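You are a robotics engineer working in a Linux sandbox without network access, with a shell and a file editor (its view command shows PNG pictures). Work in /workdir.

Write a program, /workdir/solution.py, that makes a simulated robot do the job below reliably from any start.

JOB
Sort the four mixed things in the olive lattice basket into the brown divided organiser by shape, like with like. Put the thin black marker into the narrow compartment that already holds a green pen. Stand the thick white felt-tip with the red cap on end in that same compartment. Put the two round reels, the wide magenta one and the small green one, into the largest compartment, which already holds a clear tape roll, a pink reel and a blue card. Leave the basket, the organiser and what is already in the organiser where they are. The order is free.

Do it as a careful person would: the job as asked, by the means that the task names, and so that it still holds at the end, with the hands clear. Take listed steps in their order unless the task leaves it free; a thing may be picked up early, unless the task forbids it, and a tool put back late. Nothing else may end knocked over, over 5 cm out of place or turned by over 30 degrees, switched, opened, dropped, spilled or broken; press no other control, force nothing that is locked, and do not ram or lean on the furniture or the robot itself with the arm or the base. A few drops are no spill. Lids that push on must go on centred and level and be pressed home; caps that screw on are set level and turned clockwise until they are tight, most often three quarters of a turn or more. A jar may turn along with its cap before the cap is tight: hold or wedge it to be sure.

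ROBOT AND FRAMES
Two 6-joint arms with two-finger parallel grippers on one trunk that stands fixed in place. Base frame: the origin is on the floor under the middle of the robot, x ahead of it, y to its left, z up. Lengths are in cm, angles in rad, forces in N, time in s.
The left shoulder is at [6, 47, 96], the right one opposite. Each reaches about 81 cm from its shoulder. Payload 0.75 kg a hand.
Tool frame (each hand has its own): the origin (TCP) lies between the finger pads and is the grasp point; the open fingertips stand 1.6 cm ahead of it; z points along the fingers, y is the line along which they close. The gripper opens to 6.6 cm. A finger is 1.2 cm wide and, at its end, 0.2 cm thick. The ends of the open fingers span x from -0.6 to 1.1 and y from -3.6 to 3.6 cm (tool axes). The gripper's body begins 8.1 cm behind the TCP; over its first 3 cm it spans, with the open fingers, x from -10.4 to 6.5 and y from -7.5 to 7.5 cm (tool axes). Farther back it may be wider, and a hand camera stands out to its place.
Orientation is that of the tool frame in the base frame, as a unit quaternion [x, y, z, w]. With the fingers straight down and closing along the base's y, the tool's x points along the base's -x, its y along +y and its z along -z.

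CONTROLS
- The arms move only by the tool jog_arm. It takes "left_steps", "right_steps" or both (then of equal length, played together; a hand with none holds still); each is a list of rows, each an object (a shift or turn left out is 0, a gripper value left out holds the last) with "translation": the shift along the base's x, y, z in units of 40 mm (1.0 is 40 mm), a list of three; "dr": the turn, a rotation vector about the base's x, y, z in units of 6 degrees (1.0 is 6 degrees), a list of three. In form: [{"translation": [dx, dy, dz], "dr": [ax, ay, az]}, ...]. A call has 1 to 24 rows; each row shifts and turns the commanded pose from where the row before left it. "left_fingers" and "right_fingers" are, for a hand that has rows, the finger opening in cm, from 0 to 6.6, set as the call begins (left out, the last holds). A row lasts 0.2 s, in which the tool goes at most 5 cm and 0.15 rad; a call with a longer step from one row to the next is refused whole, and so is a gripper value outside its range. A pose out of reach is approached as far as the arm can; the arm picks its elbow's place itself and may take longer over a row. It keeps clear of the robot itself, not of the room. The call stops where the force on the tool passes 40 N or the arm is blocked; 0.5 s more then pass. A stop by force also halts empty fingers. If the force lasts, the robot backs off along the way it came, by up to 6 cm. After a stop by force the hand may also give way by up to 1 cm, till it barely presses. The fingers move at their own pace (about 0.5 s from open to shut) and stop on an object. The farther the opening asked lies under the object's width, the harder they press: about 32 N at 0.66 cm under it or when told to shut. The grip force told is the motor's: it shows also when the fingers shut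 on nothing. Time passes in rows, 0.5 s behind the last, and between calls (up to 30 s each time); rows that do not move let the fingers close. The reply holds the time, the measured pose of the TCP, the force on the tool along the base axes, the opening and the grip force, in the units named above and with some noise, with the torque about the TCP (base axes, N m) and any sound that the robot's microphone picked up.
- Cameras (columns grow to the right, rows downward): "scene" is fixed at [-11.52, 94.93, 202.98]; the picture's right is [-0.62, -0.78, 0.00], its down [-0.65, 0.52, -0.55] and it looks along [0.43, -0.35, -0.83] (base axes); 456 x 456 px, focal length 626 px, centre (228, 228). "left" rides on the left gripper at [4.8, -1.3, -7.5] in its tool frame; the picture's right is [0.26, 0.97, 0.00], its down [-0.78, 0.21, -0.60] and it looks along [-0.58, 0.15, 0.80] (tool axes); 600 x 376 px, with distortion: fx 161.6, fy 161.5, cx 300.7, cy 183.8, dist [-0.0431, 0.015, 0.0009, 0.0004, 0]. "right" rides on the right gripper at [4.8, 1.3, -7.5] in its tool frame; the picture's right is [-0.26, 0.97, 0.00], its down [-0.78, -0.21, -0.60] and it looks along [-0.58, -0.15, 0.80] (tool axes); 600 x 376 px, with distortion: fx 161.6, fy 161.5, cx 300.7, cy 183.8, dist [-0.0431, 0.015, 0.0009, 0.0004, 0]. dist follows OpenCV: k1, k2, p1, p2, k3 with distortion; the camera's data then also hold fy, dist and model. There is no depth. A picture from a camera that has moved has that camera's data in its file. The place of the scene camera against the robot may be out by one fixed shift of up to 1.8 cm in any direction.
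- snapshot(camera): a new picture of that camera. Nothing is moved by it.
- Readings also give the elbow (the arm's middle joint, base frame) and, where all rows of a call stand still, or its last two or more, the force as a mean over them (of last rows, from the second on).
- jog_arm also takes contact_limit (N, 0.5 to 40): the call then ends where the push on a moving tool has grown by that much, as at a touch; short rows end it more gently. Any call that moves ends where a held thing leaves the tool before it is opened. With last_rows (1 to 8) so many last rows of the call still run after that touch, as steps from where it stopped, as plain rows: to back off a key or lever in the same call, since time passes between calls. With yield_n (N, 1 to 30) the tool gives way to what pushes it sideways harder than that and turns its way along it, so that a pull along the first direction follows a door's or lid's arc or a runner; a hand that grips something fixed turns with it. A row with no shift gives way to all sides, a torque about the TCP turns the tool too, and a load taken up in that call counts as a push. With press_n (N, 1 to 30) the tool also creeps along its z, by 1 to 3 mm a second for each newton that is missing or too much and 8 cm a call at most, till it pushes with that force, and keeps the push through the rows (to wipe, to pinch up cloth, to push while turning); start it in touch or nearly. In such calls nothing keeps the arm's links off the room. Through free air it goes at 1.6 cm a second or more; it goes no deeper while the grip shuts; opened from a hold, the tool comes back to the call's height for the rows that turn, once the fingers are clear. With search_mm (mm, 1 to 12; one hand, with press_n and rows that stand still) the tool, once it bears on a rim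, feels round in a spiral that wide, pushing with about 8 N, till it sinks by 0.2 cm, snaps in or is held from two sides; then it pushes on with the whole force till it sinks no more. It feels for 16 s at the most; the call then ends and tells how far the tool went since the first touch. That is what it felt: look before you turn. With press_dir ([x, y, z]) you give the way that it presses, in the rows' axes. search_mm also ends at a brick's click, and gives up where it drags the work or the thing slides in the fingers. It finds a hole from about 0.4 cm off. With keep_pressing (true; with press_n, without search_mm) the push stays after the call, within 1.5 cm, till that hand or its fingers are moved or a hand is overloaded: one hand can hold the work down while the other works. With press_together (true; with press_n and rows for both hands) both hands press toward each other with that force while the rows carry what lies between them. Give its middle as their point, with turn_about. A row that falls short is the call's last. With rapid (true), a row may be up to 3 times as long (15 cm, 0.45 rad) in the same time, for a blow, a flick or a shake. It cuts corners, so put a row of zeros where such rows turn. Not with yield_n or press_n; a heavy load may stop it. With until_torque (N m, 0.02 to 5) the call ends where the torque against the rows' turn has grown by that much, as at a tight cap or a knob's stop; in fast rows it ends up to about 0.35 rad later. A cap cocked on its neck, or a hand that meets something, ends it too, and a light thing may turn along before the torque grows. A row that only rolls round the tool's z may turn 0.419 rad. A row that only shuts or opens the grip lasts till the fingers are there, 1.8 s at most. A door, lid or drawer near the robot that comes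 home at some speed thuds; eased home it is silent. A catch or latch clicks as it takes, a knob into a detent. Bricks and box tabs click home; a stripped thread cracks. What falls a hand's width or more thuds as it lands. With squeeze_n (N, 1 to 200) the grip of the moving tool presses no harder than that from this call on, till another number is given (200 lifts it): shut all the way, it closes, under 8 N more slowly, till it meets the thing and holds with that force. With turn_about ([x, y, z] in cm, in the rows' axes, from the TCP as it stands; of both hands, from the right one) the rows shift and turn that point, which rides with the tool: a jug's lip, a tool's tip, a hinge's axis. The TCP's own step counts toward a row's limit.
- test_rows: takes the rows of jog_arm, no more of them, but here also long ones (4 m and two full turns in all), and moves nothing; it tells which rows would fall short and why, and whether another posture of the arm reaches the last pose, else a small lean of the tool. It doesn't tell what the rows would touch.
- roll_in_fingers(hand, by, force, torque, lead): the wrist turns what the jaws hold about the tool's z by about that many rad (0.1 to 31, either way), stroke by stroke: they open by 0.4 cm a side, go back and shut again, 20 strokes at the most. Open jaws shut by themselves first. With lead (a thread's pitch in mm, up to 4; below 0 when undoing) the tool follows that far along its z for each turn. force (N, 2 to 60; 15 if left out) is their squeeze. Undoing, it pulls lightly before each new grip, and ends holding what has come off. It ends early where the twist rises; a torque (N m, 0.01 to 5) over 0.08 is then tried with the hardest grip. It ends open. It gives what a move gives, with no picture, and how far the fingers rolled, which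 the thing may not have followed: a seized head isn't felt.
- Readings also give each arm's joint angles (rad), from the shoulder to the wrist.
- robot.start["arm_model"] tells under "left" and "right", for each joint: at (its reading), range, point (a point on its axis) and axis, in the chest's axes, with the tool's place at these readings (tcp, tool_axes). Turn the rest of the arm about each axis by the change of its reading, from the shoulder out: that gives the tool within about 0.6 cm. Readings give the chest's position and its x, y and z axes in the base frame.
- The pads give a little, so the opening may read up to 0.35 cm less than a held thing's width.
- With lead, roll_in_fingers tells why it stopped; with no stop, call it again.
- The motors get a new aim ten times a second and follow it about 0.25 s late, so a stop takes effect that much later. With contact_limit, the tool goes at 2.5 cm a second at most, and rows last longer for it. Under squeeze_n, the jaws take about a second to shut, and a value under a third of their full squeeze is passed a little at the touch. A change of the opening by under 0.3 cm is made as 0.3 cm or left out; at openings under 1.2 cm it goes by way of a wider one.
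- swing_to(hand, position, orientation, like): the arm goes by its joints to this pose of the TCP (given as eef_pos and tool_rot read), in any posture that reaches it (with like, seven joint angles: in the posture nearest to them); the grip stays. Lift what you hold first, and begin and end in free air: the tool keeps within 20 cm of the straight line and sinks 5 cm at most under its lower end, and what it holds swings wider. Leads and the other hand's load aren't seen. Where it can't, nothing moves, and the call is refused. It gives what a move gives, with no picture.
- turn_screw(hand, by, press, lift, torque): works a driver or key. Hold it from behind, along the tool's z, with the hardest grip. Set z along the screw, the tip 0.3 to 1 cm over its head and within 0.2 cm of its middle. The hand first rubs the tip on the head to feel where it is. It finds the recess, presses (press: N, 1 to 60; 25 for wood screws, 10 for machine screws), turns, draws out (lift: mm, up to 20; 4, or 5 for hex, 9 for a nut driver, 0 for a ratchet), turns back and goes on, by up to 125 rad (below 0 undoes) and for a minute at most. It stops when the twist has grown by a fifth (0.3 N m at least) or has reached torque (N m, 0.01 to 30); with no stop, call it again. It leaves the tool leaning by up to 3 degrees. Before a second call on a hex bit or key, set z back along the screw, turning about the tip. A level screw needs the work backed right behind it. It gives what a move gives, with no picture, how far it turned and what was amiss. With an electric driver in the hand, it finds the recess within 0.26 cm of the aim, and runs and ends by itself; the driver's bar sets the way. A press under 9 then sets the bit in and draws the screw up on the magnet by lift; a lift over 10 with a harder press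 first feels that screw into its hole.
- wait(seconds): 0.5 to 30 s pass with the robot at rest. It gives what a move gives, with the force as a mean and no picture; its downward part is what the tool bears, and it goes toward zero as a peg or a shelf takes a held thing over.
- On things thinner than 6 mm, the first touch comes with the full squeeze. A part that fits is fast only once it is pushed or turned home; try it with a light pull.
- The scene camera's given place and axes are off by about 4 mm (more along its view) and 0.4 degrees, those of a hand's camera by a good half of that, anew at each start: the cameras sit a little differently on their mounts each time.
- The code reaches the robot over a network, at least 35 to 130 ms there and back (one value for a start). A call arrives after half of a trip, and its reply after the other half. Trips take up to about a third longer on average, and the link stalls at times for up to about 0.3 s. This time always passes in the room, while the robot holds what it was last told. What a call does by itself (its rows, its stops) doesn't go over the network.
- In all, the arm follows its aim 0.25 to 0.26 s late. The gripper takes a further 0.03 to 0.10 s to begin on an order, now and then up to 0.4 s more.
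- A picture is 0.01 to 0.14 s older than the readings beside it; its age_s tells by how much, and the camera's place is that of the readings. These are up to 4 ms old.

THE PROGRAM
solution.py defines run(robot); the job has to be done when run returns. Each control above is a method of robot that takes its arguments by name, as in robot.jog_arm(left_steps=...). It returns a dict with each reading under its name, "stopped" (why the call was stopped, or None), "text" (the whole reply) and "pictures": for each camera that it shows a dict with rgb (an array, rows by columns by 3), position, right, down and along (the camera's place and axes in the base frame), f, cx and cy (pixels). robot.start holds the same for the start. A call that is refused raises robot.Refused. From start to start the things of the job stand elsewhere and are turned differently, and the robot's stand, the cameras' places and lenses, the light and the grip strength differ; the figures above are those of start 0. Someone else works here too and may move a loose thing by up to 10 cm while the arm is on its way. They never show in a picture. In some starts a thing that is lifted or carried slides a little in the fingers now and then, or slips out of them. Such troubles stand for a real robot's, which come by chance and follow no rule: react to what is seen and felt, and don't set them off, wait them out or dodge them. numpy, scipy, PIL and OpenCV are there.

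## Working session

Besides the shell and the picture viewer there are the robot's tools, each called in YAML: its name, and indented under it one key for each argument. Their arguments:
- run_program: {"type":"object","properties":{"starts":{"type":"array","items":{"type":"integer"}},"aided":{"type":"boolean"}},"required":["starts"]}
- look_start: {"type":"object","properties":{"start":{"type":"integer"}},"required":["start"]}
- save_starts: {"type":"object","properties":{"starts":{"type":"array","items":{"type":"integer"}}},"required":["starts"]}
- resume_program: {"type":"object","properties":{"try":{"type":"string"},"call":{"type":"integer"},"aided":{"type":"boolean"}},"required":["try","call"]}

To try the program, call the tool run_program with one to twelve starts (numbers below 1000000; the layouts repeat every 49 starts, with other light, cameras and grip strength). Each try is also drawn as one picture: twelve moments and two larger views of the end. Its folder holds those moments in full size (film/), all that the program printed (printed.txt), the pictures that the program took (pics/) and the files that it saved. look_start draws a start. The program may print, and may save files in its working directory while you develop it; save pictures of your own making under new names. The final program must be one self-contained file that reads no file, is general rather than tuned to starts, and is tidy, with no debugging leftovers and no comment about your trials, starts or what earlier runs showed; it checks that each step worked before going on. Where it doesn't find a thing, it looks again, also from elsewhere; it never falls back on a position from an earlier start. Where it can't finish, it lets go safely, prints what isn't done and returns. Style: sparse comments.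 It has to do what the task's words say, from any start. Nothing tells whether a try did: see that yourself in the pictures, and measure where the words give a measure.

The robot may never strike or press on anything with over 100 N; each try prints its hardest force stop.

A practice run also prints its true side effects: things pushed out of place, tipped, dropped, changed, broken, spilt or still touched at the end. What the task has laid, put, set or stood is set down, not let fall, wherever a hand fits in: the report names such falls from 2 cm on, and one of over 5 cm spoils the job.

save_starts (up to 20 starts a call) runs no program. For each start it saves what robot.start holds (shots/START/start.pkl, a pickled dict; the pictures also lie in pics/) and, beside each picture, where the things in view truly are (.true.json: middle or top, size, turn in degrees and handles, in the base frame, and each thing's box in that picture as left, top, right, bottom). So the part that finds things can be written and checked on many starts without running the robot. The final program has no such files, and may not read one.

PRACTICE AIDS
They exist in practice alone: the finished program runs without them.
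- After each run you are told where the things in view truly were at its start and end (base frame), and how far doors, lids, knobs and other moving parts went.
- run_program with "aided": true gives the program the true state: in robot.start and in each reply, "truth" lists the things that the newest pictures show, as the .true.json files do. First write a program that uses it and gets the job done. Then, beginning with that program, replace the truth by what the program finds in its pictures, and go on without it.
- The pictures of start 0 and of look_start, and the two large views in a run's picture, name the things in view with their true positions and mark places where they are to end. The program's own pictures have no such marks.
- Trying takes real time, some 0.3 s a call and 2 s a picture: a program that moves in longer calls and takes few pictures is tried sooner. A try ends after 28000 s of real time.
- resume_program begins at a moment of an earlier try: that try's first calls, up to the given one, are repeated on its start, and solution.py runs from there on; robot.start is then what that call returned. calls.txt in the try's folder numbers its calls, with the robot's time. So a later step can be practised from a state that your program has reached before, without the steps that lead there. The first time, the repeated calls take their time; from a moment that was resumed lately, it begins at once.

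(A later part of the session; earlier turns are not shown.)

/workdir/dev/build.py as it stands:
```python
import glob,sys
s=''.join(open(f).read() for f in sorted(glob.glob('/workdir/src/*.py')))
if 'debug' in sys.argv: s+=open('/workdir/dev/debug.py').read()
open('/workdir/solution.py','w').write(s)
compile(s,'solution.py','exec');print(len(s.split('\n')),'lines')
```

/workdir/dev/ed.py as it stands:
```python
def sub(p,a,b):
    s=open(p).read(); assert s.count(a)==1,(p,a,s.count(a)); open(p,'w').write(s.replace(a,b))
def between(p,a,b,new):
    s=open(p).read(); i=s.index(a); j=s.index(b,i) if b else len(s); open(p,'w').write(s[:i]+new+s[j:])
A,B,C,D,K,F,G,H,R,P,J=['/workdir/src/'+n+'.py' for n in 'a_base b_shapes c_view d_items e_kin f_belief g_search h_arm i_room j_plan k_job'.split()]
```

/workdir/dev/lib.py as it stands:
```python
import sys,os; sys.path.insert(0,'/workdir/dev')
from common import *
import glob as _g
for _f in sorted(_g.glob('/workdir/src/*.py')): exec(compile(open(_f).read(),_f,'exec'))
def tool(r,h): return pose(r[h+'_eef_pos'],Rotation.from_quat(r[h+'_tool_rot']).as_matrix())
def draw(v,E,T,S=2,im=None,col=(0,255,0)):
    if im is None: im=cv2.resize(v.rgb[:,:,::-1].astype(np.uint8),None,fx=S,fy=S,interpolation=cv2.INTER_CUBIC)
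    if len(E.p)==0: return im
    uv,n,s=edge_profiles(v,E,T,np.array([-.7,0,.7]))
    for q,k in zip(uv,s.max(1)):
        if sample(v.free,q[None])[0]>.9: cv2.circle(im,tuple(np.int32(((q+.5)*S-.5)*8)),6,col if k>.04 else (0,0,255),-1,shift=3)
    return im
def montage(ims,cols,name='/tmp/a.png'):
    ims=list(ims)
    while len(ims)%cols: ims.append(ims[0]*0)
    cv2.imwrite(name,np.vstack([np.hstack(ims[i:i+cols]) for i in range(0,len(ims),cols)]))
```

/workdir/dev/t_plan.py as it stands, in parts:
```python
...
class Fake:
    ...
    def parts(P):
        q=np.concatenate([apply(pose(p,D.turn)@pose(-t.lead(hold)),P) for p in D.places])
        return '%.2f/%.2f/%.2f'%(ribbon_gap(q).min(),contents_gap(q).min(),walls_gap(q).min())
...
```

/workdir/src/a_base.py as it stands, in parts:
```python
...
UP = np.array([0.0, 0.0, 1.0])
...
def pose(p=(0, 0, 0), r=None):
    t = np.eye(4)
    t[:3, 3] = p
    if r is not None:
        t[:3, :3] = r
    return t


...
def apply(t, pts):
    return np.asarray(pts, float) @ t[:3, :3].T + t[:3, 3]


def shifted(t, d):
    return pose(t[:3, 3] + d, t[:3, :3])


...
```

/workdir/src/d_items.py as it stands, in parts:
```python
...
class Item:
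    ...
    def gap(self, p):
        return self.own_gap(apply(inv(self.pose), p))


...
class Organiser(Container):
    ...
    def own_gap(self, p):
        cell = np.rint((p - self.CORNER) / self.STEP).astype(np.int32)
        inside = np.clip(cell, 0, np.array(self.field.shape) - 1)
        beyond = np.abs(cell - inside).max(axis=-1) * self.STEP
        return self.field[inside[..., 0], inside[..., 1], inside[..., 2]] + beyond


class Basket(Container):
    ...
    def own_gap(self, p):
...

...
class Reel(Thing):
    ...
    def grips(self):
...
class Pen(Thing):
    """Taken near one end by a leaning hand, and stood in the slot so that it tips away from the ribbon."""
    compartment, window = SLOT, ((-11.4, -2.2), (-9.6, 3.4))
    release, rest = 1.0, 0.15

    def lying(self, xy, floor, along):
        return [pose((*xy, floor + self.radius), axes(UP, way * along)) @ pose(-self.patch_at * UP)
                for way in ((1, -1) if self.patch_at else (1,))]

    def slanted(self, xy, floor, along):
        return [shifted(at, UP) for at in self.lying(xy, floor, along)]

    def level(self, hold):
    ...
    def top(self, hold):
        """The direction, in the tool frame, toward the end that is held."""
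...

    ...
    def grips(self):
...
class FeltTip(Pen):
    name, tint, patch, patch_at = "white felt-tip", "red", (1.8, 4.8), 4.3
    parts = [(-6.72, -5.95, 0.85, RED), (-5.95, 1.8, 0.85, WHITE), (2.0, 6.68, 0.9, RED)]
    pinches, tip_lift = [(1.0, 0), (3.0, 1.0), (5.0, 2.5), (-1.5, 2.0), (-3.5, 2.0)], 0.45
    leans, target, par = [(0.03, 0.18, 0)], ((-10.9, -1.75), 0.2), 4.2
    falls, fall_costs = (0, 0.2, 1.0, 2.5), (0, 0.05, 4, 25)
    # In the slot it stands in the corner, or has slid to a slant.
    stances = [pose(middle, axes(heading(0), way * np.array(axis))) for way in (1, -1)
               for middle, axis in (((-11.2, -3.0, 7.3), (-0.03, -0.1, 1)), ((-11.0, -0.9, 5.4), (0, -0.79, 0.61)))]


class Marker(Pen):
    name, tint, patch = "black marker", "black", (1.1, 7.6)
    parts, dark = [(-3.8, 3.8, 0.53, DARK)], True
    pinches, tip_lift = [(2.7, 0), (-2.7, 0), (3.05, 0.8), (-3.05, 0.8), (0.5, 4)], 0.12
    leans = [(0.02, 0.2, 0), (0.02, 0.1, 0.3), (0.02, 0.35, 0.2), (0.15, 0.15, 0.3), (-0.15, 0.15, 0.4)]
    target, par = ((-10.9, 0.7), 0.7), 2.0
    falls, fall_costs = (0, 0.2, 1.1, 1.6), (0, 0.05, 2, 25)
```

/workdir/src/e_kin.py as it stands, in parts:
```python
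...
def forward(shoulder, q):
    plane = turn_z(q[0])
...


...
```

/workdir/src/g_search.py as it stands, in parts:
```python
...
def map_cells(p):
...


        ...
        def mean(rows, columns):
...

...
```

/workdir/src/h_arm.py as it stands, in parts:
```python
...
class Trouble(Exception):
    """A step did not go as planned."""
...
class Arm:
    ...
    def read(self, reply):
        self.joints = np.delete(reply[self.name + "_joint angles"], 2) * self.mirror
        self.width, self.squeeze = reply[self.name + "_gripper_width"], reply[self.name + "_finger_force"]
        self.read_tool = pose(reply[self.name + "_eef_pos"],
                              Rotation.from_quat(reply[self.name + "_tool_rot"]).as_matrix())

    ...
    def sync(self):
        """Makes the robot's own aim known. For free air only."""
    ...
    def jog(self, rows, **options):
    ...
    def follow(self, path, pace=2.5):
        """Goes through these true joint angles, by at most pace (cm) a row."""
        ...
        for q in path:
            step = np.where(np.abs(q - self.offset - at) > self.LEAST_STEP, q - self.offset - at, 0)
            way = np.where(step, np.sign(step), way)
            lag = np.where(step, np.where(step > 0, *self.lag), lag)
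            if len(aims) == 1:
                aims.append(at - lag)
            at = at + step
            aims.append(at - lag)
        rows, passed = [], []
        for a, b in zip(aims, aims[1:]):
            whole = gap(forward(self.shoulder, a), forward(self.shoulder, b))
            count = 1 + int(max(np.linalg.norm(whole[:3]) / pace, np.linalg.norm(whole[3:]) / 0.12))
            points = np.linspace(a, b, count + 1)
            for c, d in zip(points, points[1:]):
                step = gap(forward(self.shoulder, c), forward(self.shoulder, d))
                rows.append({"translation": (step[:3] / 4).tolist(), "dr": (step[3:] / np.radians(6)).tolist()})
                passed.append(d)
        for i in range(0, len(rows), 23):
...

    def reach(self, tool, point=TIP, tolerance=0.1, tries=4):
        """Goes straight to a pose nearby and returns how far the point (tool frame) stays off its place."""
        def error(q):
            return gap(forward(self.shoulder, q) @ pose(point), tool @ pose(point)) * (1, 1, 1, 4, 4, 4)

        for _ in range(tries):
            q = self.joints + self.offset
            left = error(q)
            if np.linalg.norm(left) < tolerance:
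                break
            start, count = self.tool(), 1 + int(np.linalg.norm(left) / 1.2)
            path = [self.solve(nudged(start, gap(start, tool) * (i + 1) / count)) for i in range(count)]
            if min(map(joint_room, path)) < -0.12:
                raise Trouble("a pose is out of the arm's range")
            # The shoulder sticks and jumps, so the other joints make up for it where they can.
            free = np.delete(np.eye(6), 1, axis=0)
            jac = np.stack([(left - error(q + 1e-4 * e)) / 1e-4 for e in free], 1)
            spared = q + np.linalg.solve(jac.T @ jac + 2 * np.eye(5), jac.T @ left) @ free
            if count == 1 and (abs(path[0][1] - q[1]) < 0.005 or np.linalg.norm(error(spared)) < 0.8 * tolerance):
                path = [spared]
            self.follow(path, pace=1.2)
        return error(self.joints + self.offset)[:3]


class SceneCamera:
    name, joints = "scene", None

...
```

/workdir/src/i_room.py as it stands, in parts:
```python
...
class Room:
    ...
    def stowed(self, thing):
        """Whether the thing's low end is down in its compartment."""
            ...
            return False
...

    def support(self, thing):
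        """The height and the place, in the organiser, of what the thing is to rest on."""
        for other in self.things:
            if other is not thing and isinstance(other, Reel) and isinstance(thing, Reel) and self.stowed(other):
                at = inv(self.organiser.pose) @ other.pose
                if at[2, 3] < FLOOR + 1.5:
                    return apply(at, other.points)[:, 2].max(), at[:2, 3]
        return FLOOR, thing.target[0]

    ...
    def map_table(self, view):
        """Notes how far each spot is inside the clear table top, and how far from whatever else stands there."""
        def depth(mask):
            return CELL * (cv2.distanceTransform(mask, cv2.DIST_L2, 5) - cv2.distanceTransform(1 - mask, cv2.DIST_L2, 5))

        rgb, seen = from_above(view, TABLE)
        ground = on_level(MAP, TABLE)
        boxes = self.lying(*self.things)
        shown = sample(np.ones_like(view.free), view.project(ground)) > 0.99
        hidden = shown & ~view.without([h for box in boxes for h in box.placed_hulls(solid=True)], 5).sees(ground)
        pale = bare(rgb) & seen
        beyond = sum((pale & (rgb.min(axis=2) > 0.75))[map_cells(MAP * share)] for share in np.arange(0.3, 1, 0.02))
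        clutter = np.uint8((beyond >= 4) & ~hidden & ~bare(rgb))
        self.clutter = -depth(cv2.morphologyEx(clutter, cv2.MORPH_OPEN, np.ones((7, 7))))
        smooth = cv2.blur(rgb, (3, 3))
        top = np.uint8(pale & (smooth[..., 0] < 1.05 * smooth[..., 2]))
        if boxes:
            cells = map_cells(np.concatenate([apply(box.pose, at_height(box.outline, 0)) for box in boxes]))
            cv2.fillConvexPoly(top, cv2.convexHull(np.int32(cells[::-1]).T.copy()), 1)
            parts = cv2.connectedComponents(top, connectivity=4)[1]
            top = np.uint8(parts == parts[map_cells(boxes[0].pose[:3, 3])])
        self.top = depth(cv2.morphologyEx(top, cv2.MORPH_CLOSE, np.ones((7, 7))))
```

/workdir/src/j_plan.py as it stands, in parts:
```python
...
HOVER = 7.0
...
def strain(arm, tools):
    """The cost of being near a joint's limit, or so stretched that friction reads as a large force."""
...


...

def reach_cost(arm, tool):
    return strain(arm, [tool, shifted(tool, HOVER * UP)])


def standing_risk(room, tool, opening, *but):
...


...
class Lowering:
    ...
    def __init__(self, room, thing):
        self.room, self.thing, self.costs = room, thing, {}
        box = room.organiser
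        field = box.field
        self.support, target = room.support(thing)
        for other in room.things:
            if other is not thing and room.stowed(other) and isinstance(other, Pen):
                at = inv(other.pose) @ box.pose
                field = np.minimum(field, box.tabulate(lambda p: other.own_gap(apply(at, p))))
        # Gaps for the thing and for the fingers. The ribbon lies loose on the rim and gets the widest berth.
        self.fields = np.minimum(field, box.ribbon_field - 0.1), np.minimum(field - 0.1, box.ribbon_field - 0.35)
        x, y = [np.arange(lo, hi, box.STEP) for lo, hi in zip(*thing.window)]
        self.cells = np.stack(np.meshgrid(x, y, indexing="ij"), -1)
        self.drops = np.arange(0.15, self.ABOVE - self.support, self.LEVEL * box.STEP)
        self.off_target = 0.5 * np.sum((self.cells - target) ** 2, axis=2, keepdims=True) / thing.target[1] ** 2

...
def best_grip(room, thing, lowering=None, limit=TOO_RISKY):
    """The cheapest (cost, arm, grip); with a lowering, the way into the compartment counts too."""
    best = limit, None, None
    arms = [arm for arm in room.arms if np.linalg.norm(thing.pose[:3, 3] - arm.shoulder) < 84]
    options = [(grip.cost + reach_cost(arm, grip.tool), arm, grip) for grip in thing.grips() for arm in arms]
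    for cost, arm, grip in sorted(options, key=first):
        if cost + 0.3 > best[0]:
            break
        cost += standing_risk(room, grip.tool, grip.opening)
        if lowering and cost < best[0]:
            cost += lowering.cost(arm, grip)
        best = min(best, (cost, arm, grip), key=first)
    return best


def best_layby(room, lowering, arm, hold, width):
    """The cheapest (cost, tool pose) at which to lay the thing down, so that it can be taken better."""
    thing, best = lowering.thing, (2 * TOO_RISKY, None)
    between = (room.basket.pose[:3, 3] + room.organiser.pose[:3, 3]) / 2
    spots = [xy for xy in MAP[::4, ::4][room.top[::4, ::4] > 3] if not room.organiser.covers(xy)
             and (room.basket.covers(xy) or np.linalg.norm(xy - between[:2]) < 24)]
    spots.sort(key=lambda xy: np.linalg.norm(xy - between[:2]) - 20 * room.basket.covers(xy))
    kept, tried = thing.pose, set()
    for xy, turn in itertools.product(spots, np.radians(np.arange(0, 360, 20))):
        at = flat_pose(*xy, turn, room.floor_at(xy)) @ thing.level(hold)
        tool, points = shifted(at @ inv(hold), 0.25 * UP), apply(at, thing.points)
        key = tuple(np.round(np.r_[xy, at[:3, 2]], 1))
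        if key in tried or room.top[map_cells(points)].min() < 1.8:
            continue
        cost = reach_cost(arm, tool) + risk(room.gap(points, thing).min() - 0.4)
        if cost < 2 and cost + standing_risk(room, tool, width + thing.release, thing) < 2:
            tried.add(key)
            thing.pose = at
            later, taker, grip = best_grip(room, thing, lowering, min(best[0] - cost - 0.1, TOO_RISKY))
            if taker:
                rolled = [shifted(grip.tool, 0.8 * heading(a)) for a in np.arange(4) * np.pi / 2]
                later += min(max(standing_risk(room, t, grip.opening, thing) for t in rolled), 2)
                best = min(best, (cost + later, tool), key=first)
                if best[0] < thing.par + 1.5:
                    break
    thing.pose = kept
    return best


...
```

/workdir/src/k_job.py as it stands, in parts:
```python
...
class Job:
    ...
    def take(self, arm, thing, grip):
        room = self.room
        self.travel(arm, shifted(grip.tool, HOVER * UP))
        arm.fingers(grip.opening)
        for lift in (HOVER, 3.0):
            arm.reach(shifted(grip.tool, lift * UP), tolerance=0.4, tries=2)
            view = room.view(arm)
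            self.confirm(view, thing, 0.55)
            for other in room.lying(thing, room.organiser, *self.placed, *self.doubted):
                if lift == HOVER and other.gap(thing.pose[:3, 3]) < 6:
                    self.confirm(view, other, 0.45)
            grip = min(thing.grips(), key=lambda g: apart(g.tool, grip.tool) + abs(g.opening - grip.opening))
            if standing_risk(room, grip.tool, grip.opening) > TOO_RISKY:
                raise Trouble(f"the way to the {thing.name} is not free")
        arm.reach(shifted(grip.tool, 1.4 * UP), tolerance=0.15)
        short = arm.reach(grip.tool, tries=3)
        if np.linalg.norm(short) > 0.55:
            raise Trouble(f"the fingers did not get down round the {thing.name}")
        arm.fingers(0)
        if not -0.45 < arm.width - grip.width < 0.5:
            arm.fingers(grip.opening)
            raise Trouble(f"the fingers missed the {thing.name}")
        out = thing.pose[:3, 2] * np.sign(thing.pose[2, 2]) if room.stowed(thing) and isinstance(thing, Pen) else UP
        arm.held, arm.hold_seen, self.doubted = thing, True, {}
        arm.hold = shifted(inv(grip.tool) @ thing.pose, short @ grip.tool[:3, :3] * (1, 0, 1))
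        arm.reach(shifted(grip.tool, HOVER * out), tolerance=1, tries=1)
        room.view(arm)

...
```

View /tmp/a.png

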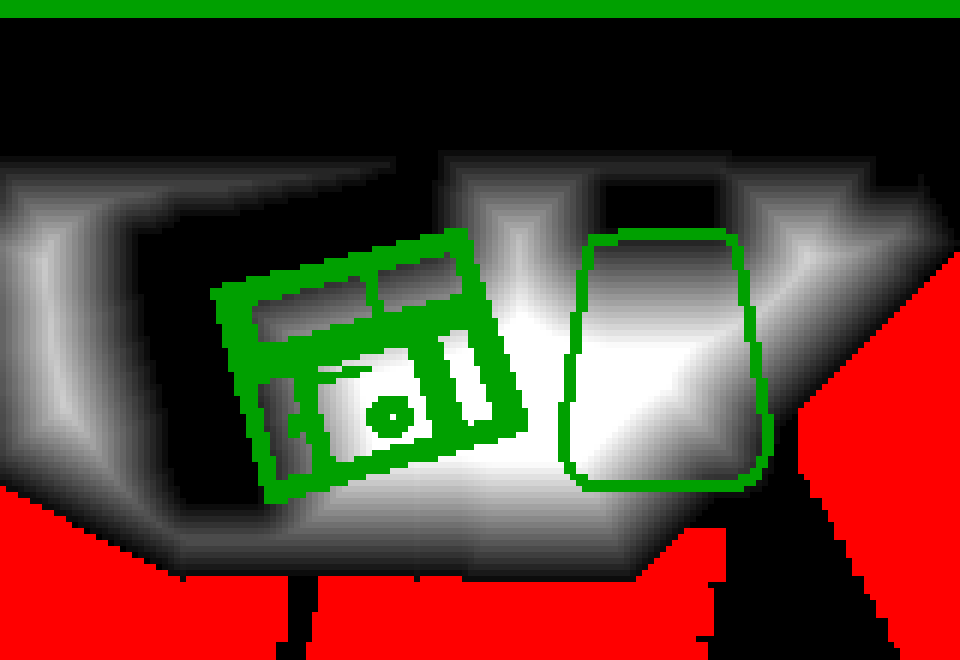

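```bash
cd /workdir && awk '{split($2,a,"c"); if (a[2]>=120 && a[2]<=166) print}' runs/021_start126/debug.txt | cut -c1-200; grep -B8 "DESCEND False" runs/021_start{101,123,51,91}/debug.txt | grep -E "reach|DESCEND|held" | cut -c6-190
```

```text
  283 c120 VIEW 27 left [ 38.91 -11.02  87.93]
  283 c120    held True 1.00 ['1.00/0.04', '0.99/0.15'] was [0.01 0.02 1.4 ] [ 0.25 -0.   -0.97] now [0.04 0.   1.38] [ 0.26 -0.01 -0.97] w 3.10 err [-0.38 -0.36  0.12] tilt 19.3/21
  283 c120    track organiser True [0.91] [ 39.05 -13.12  75.99]  off [ 1.72  1.04 -1.96 -2.6   2.94  2.06] 0.2s
  288 c124    reach z 88.1 left [0.01 0.03 0.03] rot 1.4 n 4 lag [ 0 12 -3  3  3 -3] F 10 q3 0.90
  294 c128    reach z 85.9 left [-0.08  0.05 -0.13] rot 0.4 n 4 lag [-1 13 -3 -4  0  7] F 6 q3 0.96
  294 c129 VIEW 28 left [ 38.84 -10.96  85.97]
  294 c129    held True 0.99 ['0.99/0.02', '0.99/0.10'] was [0.04 0.   1.38] [ 0.26 -0.01 -0.97] now [ 0.05 -0.01  1.36] [ 0.27 -0.02 -0.96] w 3.10 err [ 0.25 -0.08 -0.22] tilt 18.8/21
  294 c129    track organiser True [0.91] [ 39.02 -13.06  75.99]  off [ 1.75  1.06 -2.24 -3.03  3.36  2.43] 0.2s
  298 c133    reach z 85.9 left [-0.    0.06 -0.07] rot 0.8 n 4 lag [-4 14  4  2  0 -1] F 14 q3 0.96
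  301 c135    reach z 85.0 left [0.1  0.09 0.04] rot 0.3 n 2 lag [ 0 14  0  5 -1 -7] F 10 q3 1.00
  303 c137    reach z 84.1 left [ 0.02 -0.01 -0.03] rot 1.0 n 2 lag [-3 16 13  1  2 -4] F 22 q3 1.03
  303 c138 VIEW 29 left [ 38.7  -10.85  84.03]
  303 c138    held True 1.00 ['1.00/0.03', '1.00/0.07'] was [ 0.05 -0.01  1.36] [ 0.27 -0.02 -0.96] now [ 0.06 -0.    1.33] [ 0.27 -0.02 -0.96] w 3.10 err [ 0.3  -0.11 -0.02] tilt 19.6/22
  303 c138    track organiser True [0.82, 0.83] [ 39.03 -13.05  75.99]  off [ 1.64  0.92 -2.06 -3.04  3.23  2.22] 0.4s
  307 c141    reach z 84.0 left [-0.06 -0.07  0.11] rot 0.3 n 3 lag [ 3 11 12  0  0 -2] F 27 q3 1.00
  310 c143    reach z 83.1 left [-0.02 -0.03  0.11] rot 0.3 n 2 lag [-2 10 10 -4  0  0] F 29 q3 0.98
  312 c145    reach z 82.2 left [-0.   -0.08  0.08] rot 0.3 n 2 lag [ 1  9 12  0  4  0] F 26 q3 0.94
  312 c146 VIEW 30 left [ 39.06 -11.54  82.14]
  312 c146    held True 1.00 ['1.00/0.03', '1.00/0.10'] was [ 0.06 -0.    1.33] [ 0.27 -0.02 -0.96] now [0.07 0.   1.3 ] [ 0.27 -0.02 -0.96] w 3.10 err [ 0.06 -0.06  0.  ] tilt 18.8/21
  312 c146    track organiser True [0.75, 0.77] [ 38.97 -12.98  75.99]  off [ 1.7   0.85 -1.97 -3.03  3.08  2.39] 0.4s
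  312 c146    reach z 82.2 left [ 0.   -0.13  0.02] rot 0.3 n 0 lag [ 1  3 24  0  0  0] F 26 q3 0.95
  317 c150    reach z 81.8 left [-0.3  -0.01  0.01] rot 1.3 n 4 lag [10 11 -4  1 -3 -3] F 25 q3 0.96
  317 c150 STATE let_go
  319 c151    fingers 3.95 -> 3.95
  319 c151 LET GO [-0.3   1.41  4.71] 
  321 c153    reach z 82.2 left [-0.1  -0.04  0.06] rot 0.5 n 2 lag [-2 13  2  1  3  0] F 5 q3 0.93
  322 c154    reach z 83.1 left [ 0.09  0.07 -0.04] rot 3.4 n 1 lag [ 1 13  8  3  0 -2] F 29 q3 0.88
  325 c156    reach z 84.0 left [-0.17 -0.06 -0.25] rot 1.1 n 2 lag [ 4 60  5 -2  6  2] F 20 q3 0.97
  326 c157    reach z 84.9 left [0.1  0.   0.05] rot 1.5 n 1 lag [ 3 55 17  3 -3  1] F 9 q3 0.96
  327 c158    reach z 85.8 left [-0.02  0.15 -0.22] rot 1.9 n 1 lag [ 3 53 14  0 -5 -1] F 10 q3 0.92
  329 c159    reach z 88.0 left [ 0.  -0.  -0.1] rot 0.2 n 1 lag [-2 60 -8  0  5  0] F 35 q3 0.97
  329 c159 DESCEND True
  329 c159 STATE check
  344 c163 TRAVEL right [38.62 -8.   95.  ] z [ 0.  0. -1.] q [0.84 0.55 1.13 0.07 1.48 0.03] left [ 0.    0.16 -0.23]
  344 c164    MOVED organiser big compartment [-0.4 -0.2  0. ]
  344 c164    MOVED green pen [ 0.  -0.1 -0.2]
  344 c164    MOVED pink ribbon [-0.3 -0.2  0. ]
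  344 c164    MOVED blue card sheet [-0.4 -0.2  0. ]
  344 c164 VIEW 31 right [38.54 -8.13 95.26]
  344 c164    track organiser True [0.88, 0.94] [ 38.89 -13.03  75.99]  off [ 1.64  0.37 -0.37 -4.23 -1.33 -2.2 ] 0.4s
  344 c164    find_settled magenta reel True [0.84, 0.83] [ 38.03 -11.1   77.37] err [ 0.43 -0.   -0.03] tilt 0.4/0 off [ 1.64  0.38 -0.39 -4.24 -1.34 -2.2 ] 0.3s
  344 c164    find_thing green reel True [0.52, 0.54, 'c0.55/0.39/0.09', 0.45, 'c0.33/0.30/0.19', 0.45, 0.89, 0.82] [ 41.35 -13.04  78.45] err [ 0.45 -0.04 -0.25] tilt 42.3/51 off [ 1.64  0.39 -0.4  -
  344 c164    find_settled green reel True [] [ 41.35 -13.04  78.45] err [ 0.45 -0.04 -0.25] tilt 42.3/51 off [ 1.64  0.39 -0.4  -4.25 -1.34 -2.2 ] 2.9s
  344 c164 CHECK [('magenta', (array([-2.06, -0.76,  0.8 ]), 'yaw', -103.0, 'tilt', 0)), ('green', (array([0.07, 2.4 , 2.1 ]), 'yaw', 8.0, 'tilt', 51))]
  344 c164 STATE sort_one
021_start101/debug.txt-  119 c56    held True 1.00 ['0.71/0.04', '1.00/0.59'] was [ 0.5  -1.99  1.62] [-0.23 -0.   -0.97] now [-0.04 -2.21  1.74] [-0.43 -0.12 -0.9 ] w 1.86 err [-0.67  
021_start101/debug.txt-  122 c58    reach z 84.2 left [-0.21 -0.01 -0.19] rot 1.5 n 2 lag [ 1  4 21  2 -9  1] F 15 q3 1.70
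021_start101/debug.txt-  124 c59    reach z 85.1 left [ 0.09 -0.05  0.06] rot 3.2 n 1 lag [  0   4  23   0 -10   6] F 14 q3 1.67
021_start101/debug.txt-  126 c61    reach z 86.0 left [-0.16  0.09 -0.06] rot 2.1 n 2 lag [ 0 36  0  0  1 -2] F 18 q3 1.74
021_start101/debug.txt-  129 c63    reach z 86.9 left [-0.1  -0.12 -0.11] rot 1.8 n 2 lag [-5 34  0  2 -3  0] F 16 q3 1.71
021_start101/debug.txt-  130 c64    reach z 89.1 left [-0.03  0.06  0.17] rot 0.6 n 1 lag [-4 41 15  0 -8 -2] F 10 q3 1.66
021_start101/debug.txt:  130 c64 DESCEND False
021_start123/debug.txt-  384 c191    held True 0.82 ['0.82/0.03', '0.81/0.04'] was [-1.12  0.01  2.13] [-0.87  0.01  0.5 ] now [-1.14  0.    2.14] [-0.87  0.01  0.5 ] w 1.56 err [0.48 0
021_start123/debug.txt-  389 c195    reach z 92.2 left [ 0.03 -0.04  0.12] rot 0.9 n 4 lag [-1  8 16 -6  5  1] F 17 q3 1.02
021_start123/debug.txt-  394 c199    reach z 91.3 left [-0.04 -0.02  0.01] rot 0.5 n 4 lag [-1 10 -3 -8  1  6] F 8 q3 1.05
021_start123/debug.txt-  399 c203    reach z 90.4 left [ 0.27 -0.2   0.59] rot 0.9 n 4 lag [-2  9  9  4  0 -8] F 9 q3 1.05
021_start123/debug.txt-  401 c204    reach z 91.3 left [-0.05  0.02  0.15] rot 0.3 n 1 lag [-2 52  8 -7  1  6] F 13 q3 1.03
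021_start123/debug.txt-  402 c205    reach z 92.2 left [ 0.05 -0.04  0.19] rot 1.9 n 1 lag [ 2 50 16 -1 -6  0] F 9 q3 1.01
021_start123/debug.txt-  404 c207    reach z 94.5 left [-0.15  0.11 -0.26] rot 0.7 n 2 lag [ 0 49  3  0 -1 -6] F 27 q3 1.02
021_start123/debug.txt:  404 c207 DESCEND False
021_start123/debug.txt-  404 c208    held True 0.77 ['0.77/0.05', '0.77/0.06'] was [-1.14  0.    2.14] [-0.87  0.01  0.5 ] now [-1.15 -0.04  2.16] [-0.87 -0.01  0.5 ] w 1.56 err [ 0.46 
021_start123/debug.txt-  406 c210    held True 0.78 ['0.78/0.02', '0.78/0.03'] was [-1.15 -0.04  2.16] [-0.87 -0.01  0.5 ] now [-1.14 -0.05  2.15] [-0.87 -0.01  0.5 ] w 1.56 err [ 0.55 
021_start123/debug.txt-  412 c214    reach z 94.5 left [-0.25  0.09 -0.47] rot 0.8 n 4 lag [ -1  10   6 -10   4   6] F 23 q3 1.02
021_start123/debug.txt:  412 c214 DESCEND False
021_start123/debug.txt-  628 c323    held True 1.00 ['0.48/0.01', '1.00/0.85'] was [-1.97  0.    3.05] [ 0.87 -0.   -0.5 ] now [-2.81  0.06  3.17] [ 0.83  0.01 -0.56] w 0.88 err [ 0.66 
021_start123/debug.txt-  632 c325    held True 0.99  was [-2.81  0.06  3.17] [ 0.83  0.01 -0.56] now [-2.81  0.06  3.17] [ 0.83  0.01 -0.56] w 0.87 err [ 0.71 -0.23 -0.08] tilt 81.7/78
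021_start123/debug.txt:  632 c325 DESCEND False
021_start51/debug.txt-  585 c257    held True 1.00 ['0.08/0.00', '1.00/1.23'] was [-1.96 -0.3   2.61] [-0.81 -0.09  0.57] now [-1.36 -0.08  3.66] [-0.67 -0.03  0.74] w 0.82 err [-0.17  
021_start51/debug.txt-  588 c259    held True 0.70  was [-1.36 -0.08  3.66] [-0.67 -0.03  0.74] now [-1.36 -0.08  3.66] [-0.67 -0.03  0.74] w 0.82 err [-0.32  0.49  0.34] tilt 88.6/87
021_start51/debug.txt:  588 c259 DESCEND False
021_start91/debug.txt-  181 c62    held True 0.91 ['0.91/0.21', '0.97/0.30'] was [0.17 1.98 1.64] [-0.09  0.02 -1.  ] now [0.38 2.01 1.61] [-0.09  0.01 -1.  ] w 1.90 err [ 0.62  0.1  -0
021_start91/debug.txt-  183 c63    reach z 89.2 left [-0.06  0.09  0.09] rot 0.3 n 1 lag [ 1  9 11  0 -2 -3] F 21 q3 1.09
021_start91/debug.txt-  184 c64    reach z 87.0 left [ 0.01  0.06 -0.1 ] rot 0.2 n 1 lag [-4  6  0  0  4 -7] F 6 q3 1.12
021_start91/debug.txt-  184 c65    held True 0.99 ['0.92/0.03', '0.99/0.32'] was [0.38 2.01 1.61] [-0.09  0.01 -1.  ] now [0.43 1.96 1.3 ] [-0.2   0.01 -0.98] w 1.90 err [0.54 0.01 0.13
021_start91/debug.txt-  186 c66    reach z 88.9 left [ 0.11 -0.01  0.11] rot 0.4 n 1 lag [ 0 44 19  5 -7  0] F 9 q3 1.09
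021_start91/debug.txt:  186 c66 DESCEND False
```

```bash
cd /workdir && cat > /tmp/e1.py <<'E'
exec(open('/workdir/dev/ed.py').read())
sub(H,'''        self.width, self.squeeze = reply[self.name + "_gripper_width"], reply[self.name + "_finger_force"]
''','''        self.width, self.squeeze = reply[self.name + "_gripper_width"], reply[self.name + "_finger_force"]
        self.bears = reply[self.name + "_ft_force"][2] > 12
''')
between(H,'''        rows, passed = [], []
''','''    def reach(''','''        self.send(aims, pace)
        lag = np.clip(self.joints - self.aim, *self.LAG_RANGE)
        self.lag = np.where([way > 0, way < 0], lag, self.lag)

    def send(self, aims, pace):
        rows, passed = [], []
        for a, b in zip(aims, aims[1:]):
            whole = gap(forward(self.shoulder, a), forward(self.shoulder, b))
            count = 1 + int(max(np.linalg.norm(whole[:3]) / pace, np.linalg.norm(whole[3:]) / 0.12))
            points = np.linspace(a, b, count + 1)
            for c, d in zip(points, points[1:]):
                step = gap(forward(self.shoulder, c), forward(self.shoulder, d))
                rows.append({"translation": (step[:3] / 4).tolist(), "dr": (step[3:] / np.radians(6)).tolist()})
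                passed.append(d)
        for i in range(0, len(rows), 23):
            self.aim = passed[i:i + 23][-1]
            self.jog(rows[i:i + 23] + [self.STILL])
            if np.abs(self.joints - self.aim).max() > 0.15:
                self.aim, self.synced = self.joints - self.lag.mean(axis=0), False
                self.sync()
                raise Trouble("the arm fell short")

''')
sub(H,'''            self.follow(path, pace=1.2)
''','''            self.follow(path, pace=1.2)
            if self.bears and left[2] < 0:
                # It has come down on something: stay there, but stop pressing.
                self.send([self.aim, self.joints - self.lag.mean(axis=0)], 1.2)
                break
''')
sub(P,'''other.own_gap(apply(at, p))))''','''other.own_gap(apply(at, p)) - other.berth))''')
sub(D,'''    release, rest = 1.0, 0.15
''','''    rest = 0.15
''')
sub(D,'''    leans, target, par = [(0.03, 0.18, 0)]''','''    release, berth = 1.0, 0.4
    leans, target, par = [(0.03, 0.18, 0)]''')
sub(D,'''    leans = [(0.02, 0.2, 0), ''','''    release, berth = 0.7, 0.0
    leans = [(0.02, 0.2, 0), ''')
sub(R,'''            top = np.uint8(parts == parts[map_cells(boxes[0].pose[:3, 3])])
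''','''            top = np.uint8(parts == parts[map_cells(boxes[0].pose[:3, 3])])
            top |= hidden & cv2.fillConvexPoly(top.copy(), cv2.convexHull(cv2.findNonZero(top)), 1)
''')
sub(R,'''    def support(self, thing):''','''    def way_out(self, thing):
        return thing.pose[:3, 2] * np.sign(thing.pose[2, 2]) if isinstance(thing, Pen) and self.stowed(thing) else UP

    def support(self, thing):''')
sub(J,'''        out = thing.pose[:3, 2] * np.sign(thing.pose[2, 2]) if room.stowed(thing) and isinstance(thing, Pen) else UP
''','''        out = room.way_out(thing)
''')
sub(P,'''def reach_cost(arm, tool):
    return strain(arm, [tool, shifted(tool, HOVER * UP)])
''','''def reach_cost(arm, tool, *ways_out):
    return strain(arm, [tool] + [shifted(tool, HOVER * way) for way in (UP, *ways_out)])
''')
sub(P,'''    options = [(grip.cost + reach_cost(arm, grip.tool), arm, grip) for grip in thing.grips() for arm in arms]
''','''    slant = [room.way_out(thing)] if room.stowed(thing) else []
    options = [(grip.cost + reach_cost(arm, grip.tool, *slant), arm, grip) for grip in thing.grips() for arm in arms]
''')
sub(P,'''        if cost < 2 and cost + standing_risk(room, tool, width + thing.release, thing) < 2:
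''','''        limit = min(best[0] - thing.par, 4) if best[0] > thing.par + 6 else 2
        if cost < limit:
            cost += standing_risk(room, tool, width + thing.release, thing)
        if cost < limit:
''')
E
python /tmp/e1.py; python dev/build.py debug; sed -n '/^def best_layby/,/^def against/p' src/j_plan.py
```

```text
2031 lines
def best_layby(room, lowering, arm, hold, width):
    """The cheapest (cost, tool pose) at which to lay the thing down, so that it can be taken better."""
    thing, best = lowering.thing, (2 * TOO_RISKY, None)
    between = (room.basket.pose[:3, 3] + room.organiser.pose[:3, 3]) / 2
    spots = [xy for xy in MAP[::4, ::4][room.top[::4, ::4] > 3] if not room.organiser.covers(xy)
             and (room.basket.covers(xy) or np.linalg.norm(xy - between[:2]) < 24)]
    spots.sort(key=lambda xy: np.linalg.norm(xy - between[:2]) - 20 * room.basket.covers(xy))
    kept, tried = thing.pose, set()
    for xy, turn in itertools.product(spots, np.radians(np.arange(0, 360, 20))):
        at = flat_pose(*xy, turn, room.floor_at(xy)) @ thing.level(hold)
        tool, points = shifted(at @ inv(hold), 0.25 * UP), apply(at, thing.points)
        key = tuple(np.round(np.r_[xy, at[:3, 2]], 1))
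        if key in tried or room.top[map_cells(points)].min() < 1.8:
            continue
        cost = reach_cost(arm, tool) + risk(room.gap(points, thing).min() - 0.4)
        limit = min(best[0] - thing.par, 4) if best[0] > thing.par + 6 else 2
        if cost < limit:
            cost += standing_risk(room, tool, width + thing.release, thing)
        if cost < limit:
            tried.add(key)
            thing.pose = at
            later, taker, grip = best_grip(room, thing, lowering, min(best[0] - cost - 0.1, TOO_RISKY))
            if taker:
                rolled = [shifted(grip.tool, 0.8 * heading(a)) for a in np.arange(4) * np.pi / 2]
                later += min(max(standing_risk(room, t, grip.opening, thing) for t in rolled), 2)
                best = min(best, (cost + later, tool), key=first)
                if best[0] < thing.par + 1.5:
                    break
    thing.pose = kept
    return best


def against_table(room, arm, tool):
```

```bash
cd /workdir && ls && wc -l src/*.py && cat dev/t_plan.py
```

```text
dev
pics
runs
shots
solution.py
src
start0
  138 src/a_base.py
  132 src/b_shapes.py
  176 src/c_view.py
  249 src/d_items.py
   42 src/e_kin.py
   54 src/f_belief.py
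  124 src/g_search.py
  194 src/h_arm.py
  196 src/i_room.py
  231 src/j_plan.py
  334 src/k_job.py
 1870 total
exec(open('/workdir/dev/lib.py').read())
import time
np.set_printoptions(precision=2,suppress=True,linewidth=170)
NAMES={'magenta reel':'magenta ribbon reel','green reel':'green thread reel','white felt-tip':'marker pen','black marker':'black marker'}
class Fake:
    class Refused(Exception): pass
    def __init__(s,st): s.start=st
    def snapshot(s,camera): return s.start
_O=Organiser();Organiser.__init__=lambda s:s.__dict__.update(_O.__dict__)
def setup(s):
    st=load(s);T=truth(s);room=Room(Fake(st));v=room.view(room.scene)
    pen=T['marker pen'];room.basket.pose=flat_pose(*pen['centre'][:2],np.radians(pen['yaw']))@pose((0,-2,0));o=org(T)
    if o: room.organiser.pose=flat_pose(*o[0],o[1])
    else: room.find_container(v,room.organiser)
    room.map_table(v)
    for t in room.things:
        x=T[NAMES[t.name]];t.pose=pose(x['centre']) if isinstance(t,Reel) else pose(x['centre'],axes(UP,heading(np.radians(x['yaw']))))
    return room,v
def describe(room,t,arm,g,L):
    hold=inv(g.tool)@t.pose;D=L.plan(arm,hold,g.width)
    pts=np.r_[apply(hold,t.points),finger_points(round(g.width+t.release,1))]
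    cl=min(room.gap(apply(L.tool(D.turn,p,hold),pts),t,*([room.things[0]] if t is room.things[1] else [])).min() for p in D.places)
    end=L.tool(D.turn,D.places[-1],hold);bc=room.gap(apply(end,BODY_POINTS),t).min()
    drop=D.places[-1][2]-L.support-t.rest
    pc=room.gap(apply(g.tool,BODY_POINTS)).min()
    def parts(P):
        q=np.concatenate([apply(pose(p,D.turn)@pose(-t.lead(hold)),P) for p in D.places])
        return '%.2f/%.2f/%.2f'%(ribbon_gap(q).min(),contents_gap(q).min(),walls_gap(q).min())
    cl='own %s fing %s'%(parts(apply(hold,t.points)),parts(finger_points(round(g.width+t.release,1))))
    return D,end@hold,'%s pick %.1f lean %2.0f body %.1f | pl %.1f tilt %2.0f %s body %.1f drop %.1f q3 %.2f %.2f'%(arm.name[0],g.cost+reach_cost(arm,g.tool)+standing_risk(room,g.tool,g.opening),np.degrees(np.arccos(-g.tool[2,2])),pc,D.cost,np.degrees(np.arccos(-end[2,2])),cl,bc,drop,arm.solve(g.tool)[2],min(arm.solve(L.tool(D.turn,p,hold))[2] for p in D.places))
if __name__=='__main__':
  for s in map(int,sys.argv[1:]):
    room,v=setup(s)
    for t in room.things:
        t0=time.time();L=Lowering(room,t);c,arm,g=best_grip(room,t,L)
        if c>t.par+2.5:
            c1,a1,g1=best_grip(room,t);h=inv(g1.tool)@t.pose
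            c2,tl=best_layby(room,L,a1,h,g1.width)
            print(s,t.tint[:3],'direct %.1f relay %s %.1f+%.1f'%(c,a1.name,c1,c2),None if tl is None else ((tl@h)[:3,3],(tl@h)[:3,2]),'%.0fs'%(time.time()-t0))
            if c1+c2+2<c: t.pose=shifted(tl@h,-.25*UP);c,arm,g=best_grip(room,t,L)
        dt=time.time()-t0
        if arm is None: print(s,t.tint[:3],'NONE %.0fs'%dt);t.pose=None;continue
        D,fin,txt=describe(room,t,arm,g,L)
        print(s,t.tint[:3],txt,D.places[-1][:2],'%.0fs'%dt,flush=True)
        O=room.organiser.pose
        t.pose=[O@pose((*D.places[-1][:2],1.4)),O@pose((*D.places[-1][:2],3.2)),O@pose((-10.9,-1.75,.75),axes([1,0,0.],[-.05,-.22,1]))@pose(6.7*UP),fin][room.things.index(t)]
```

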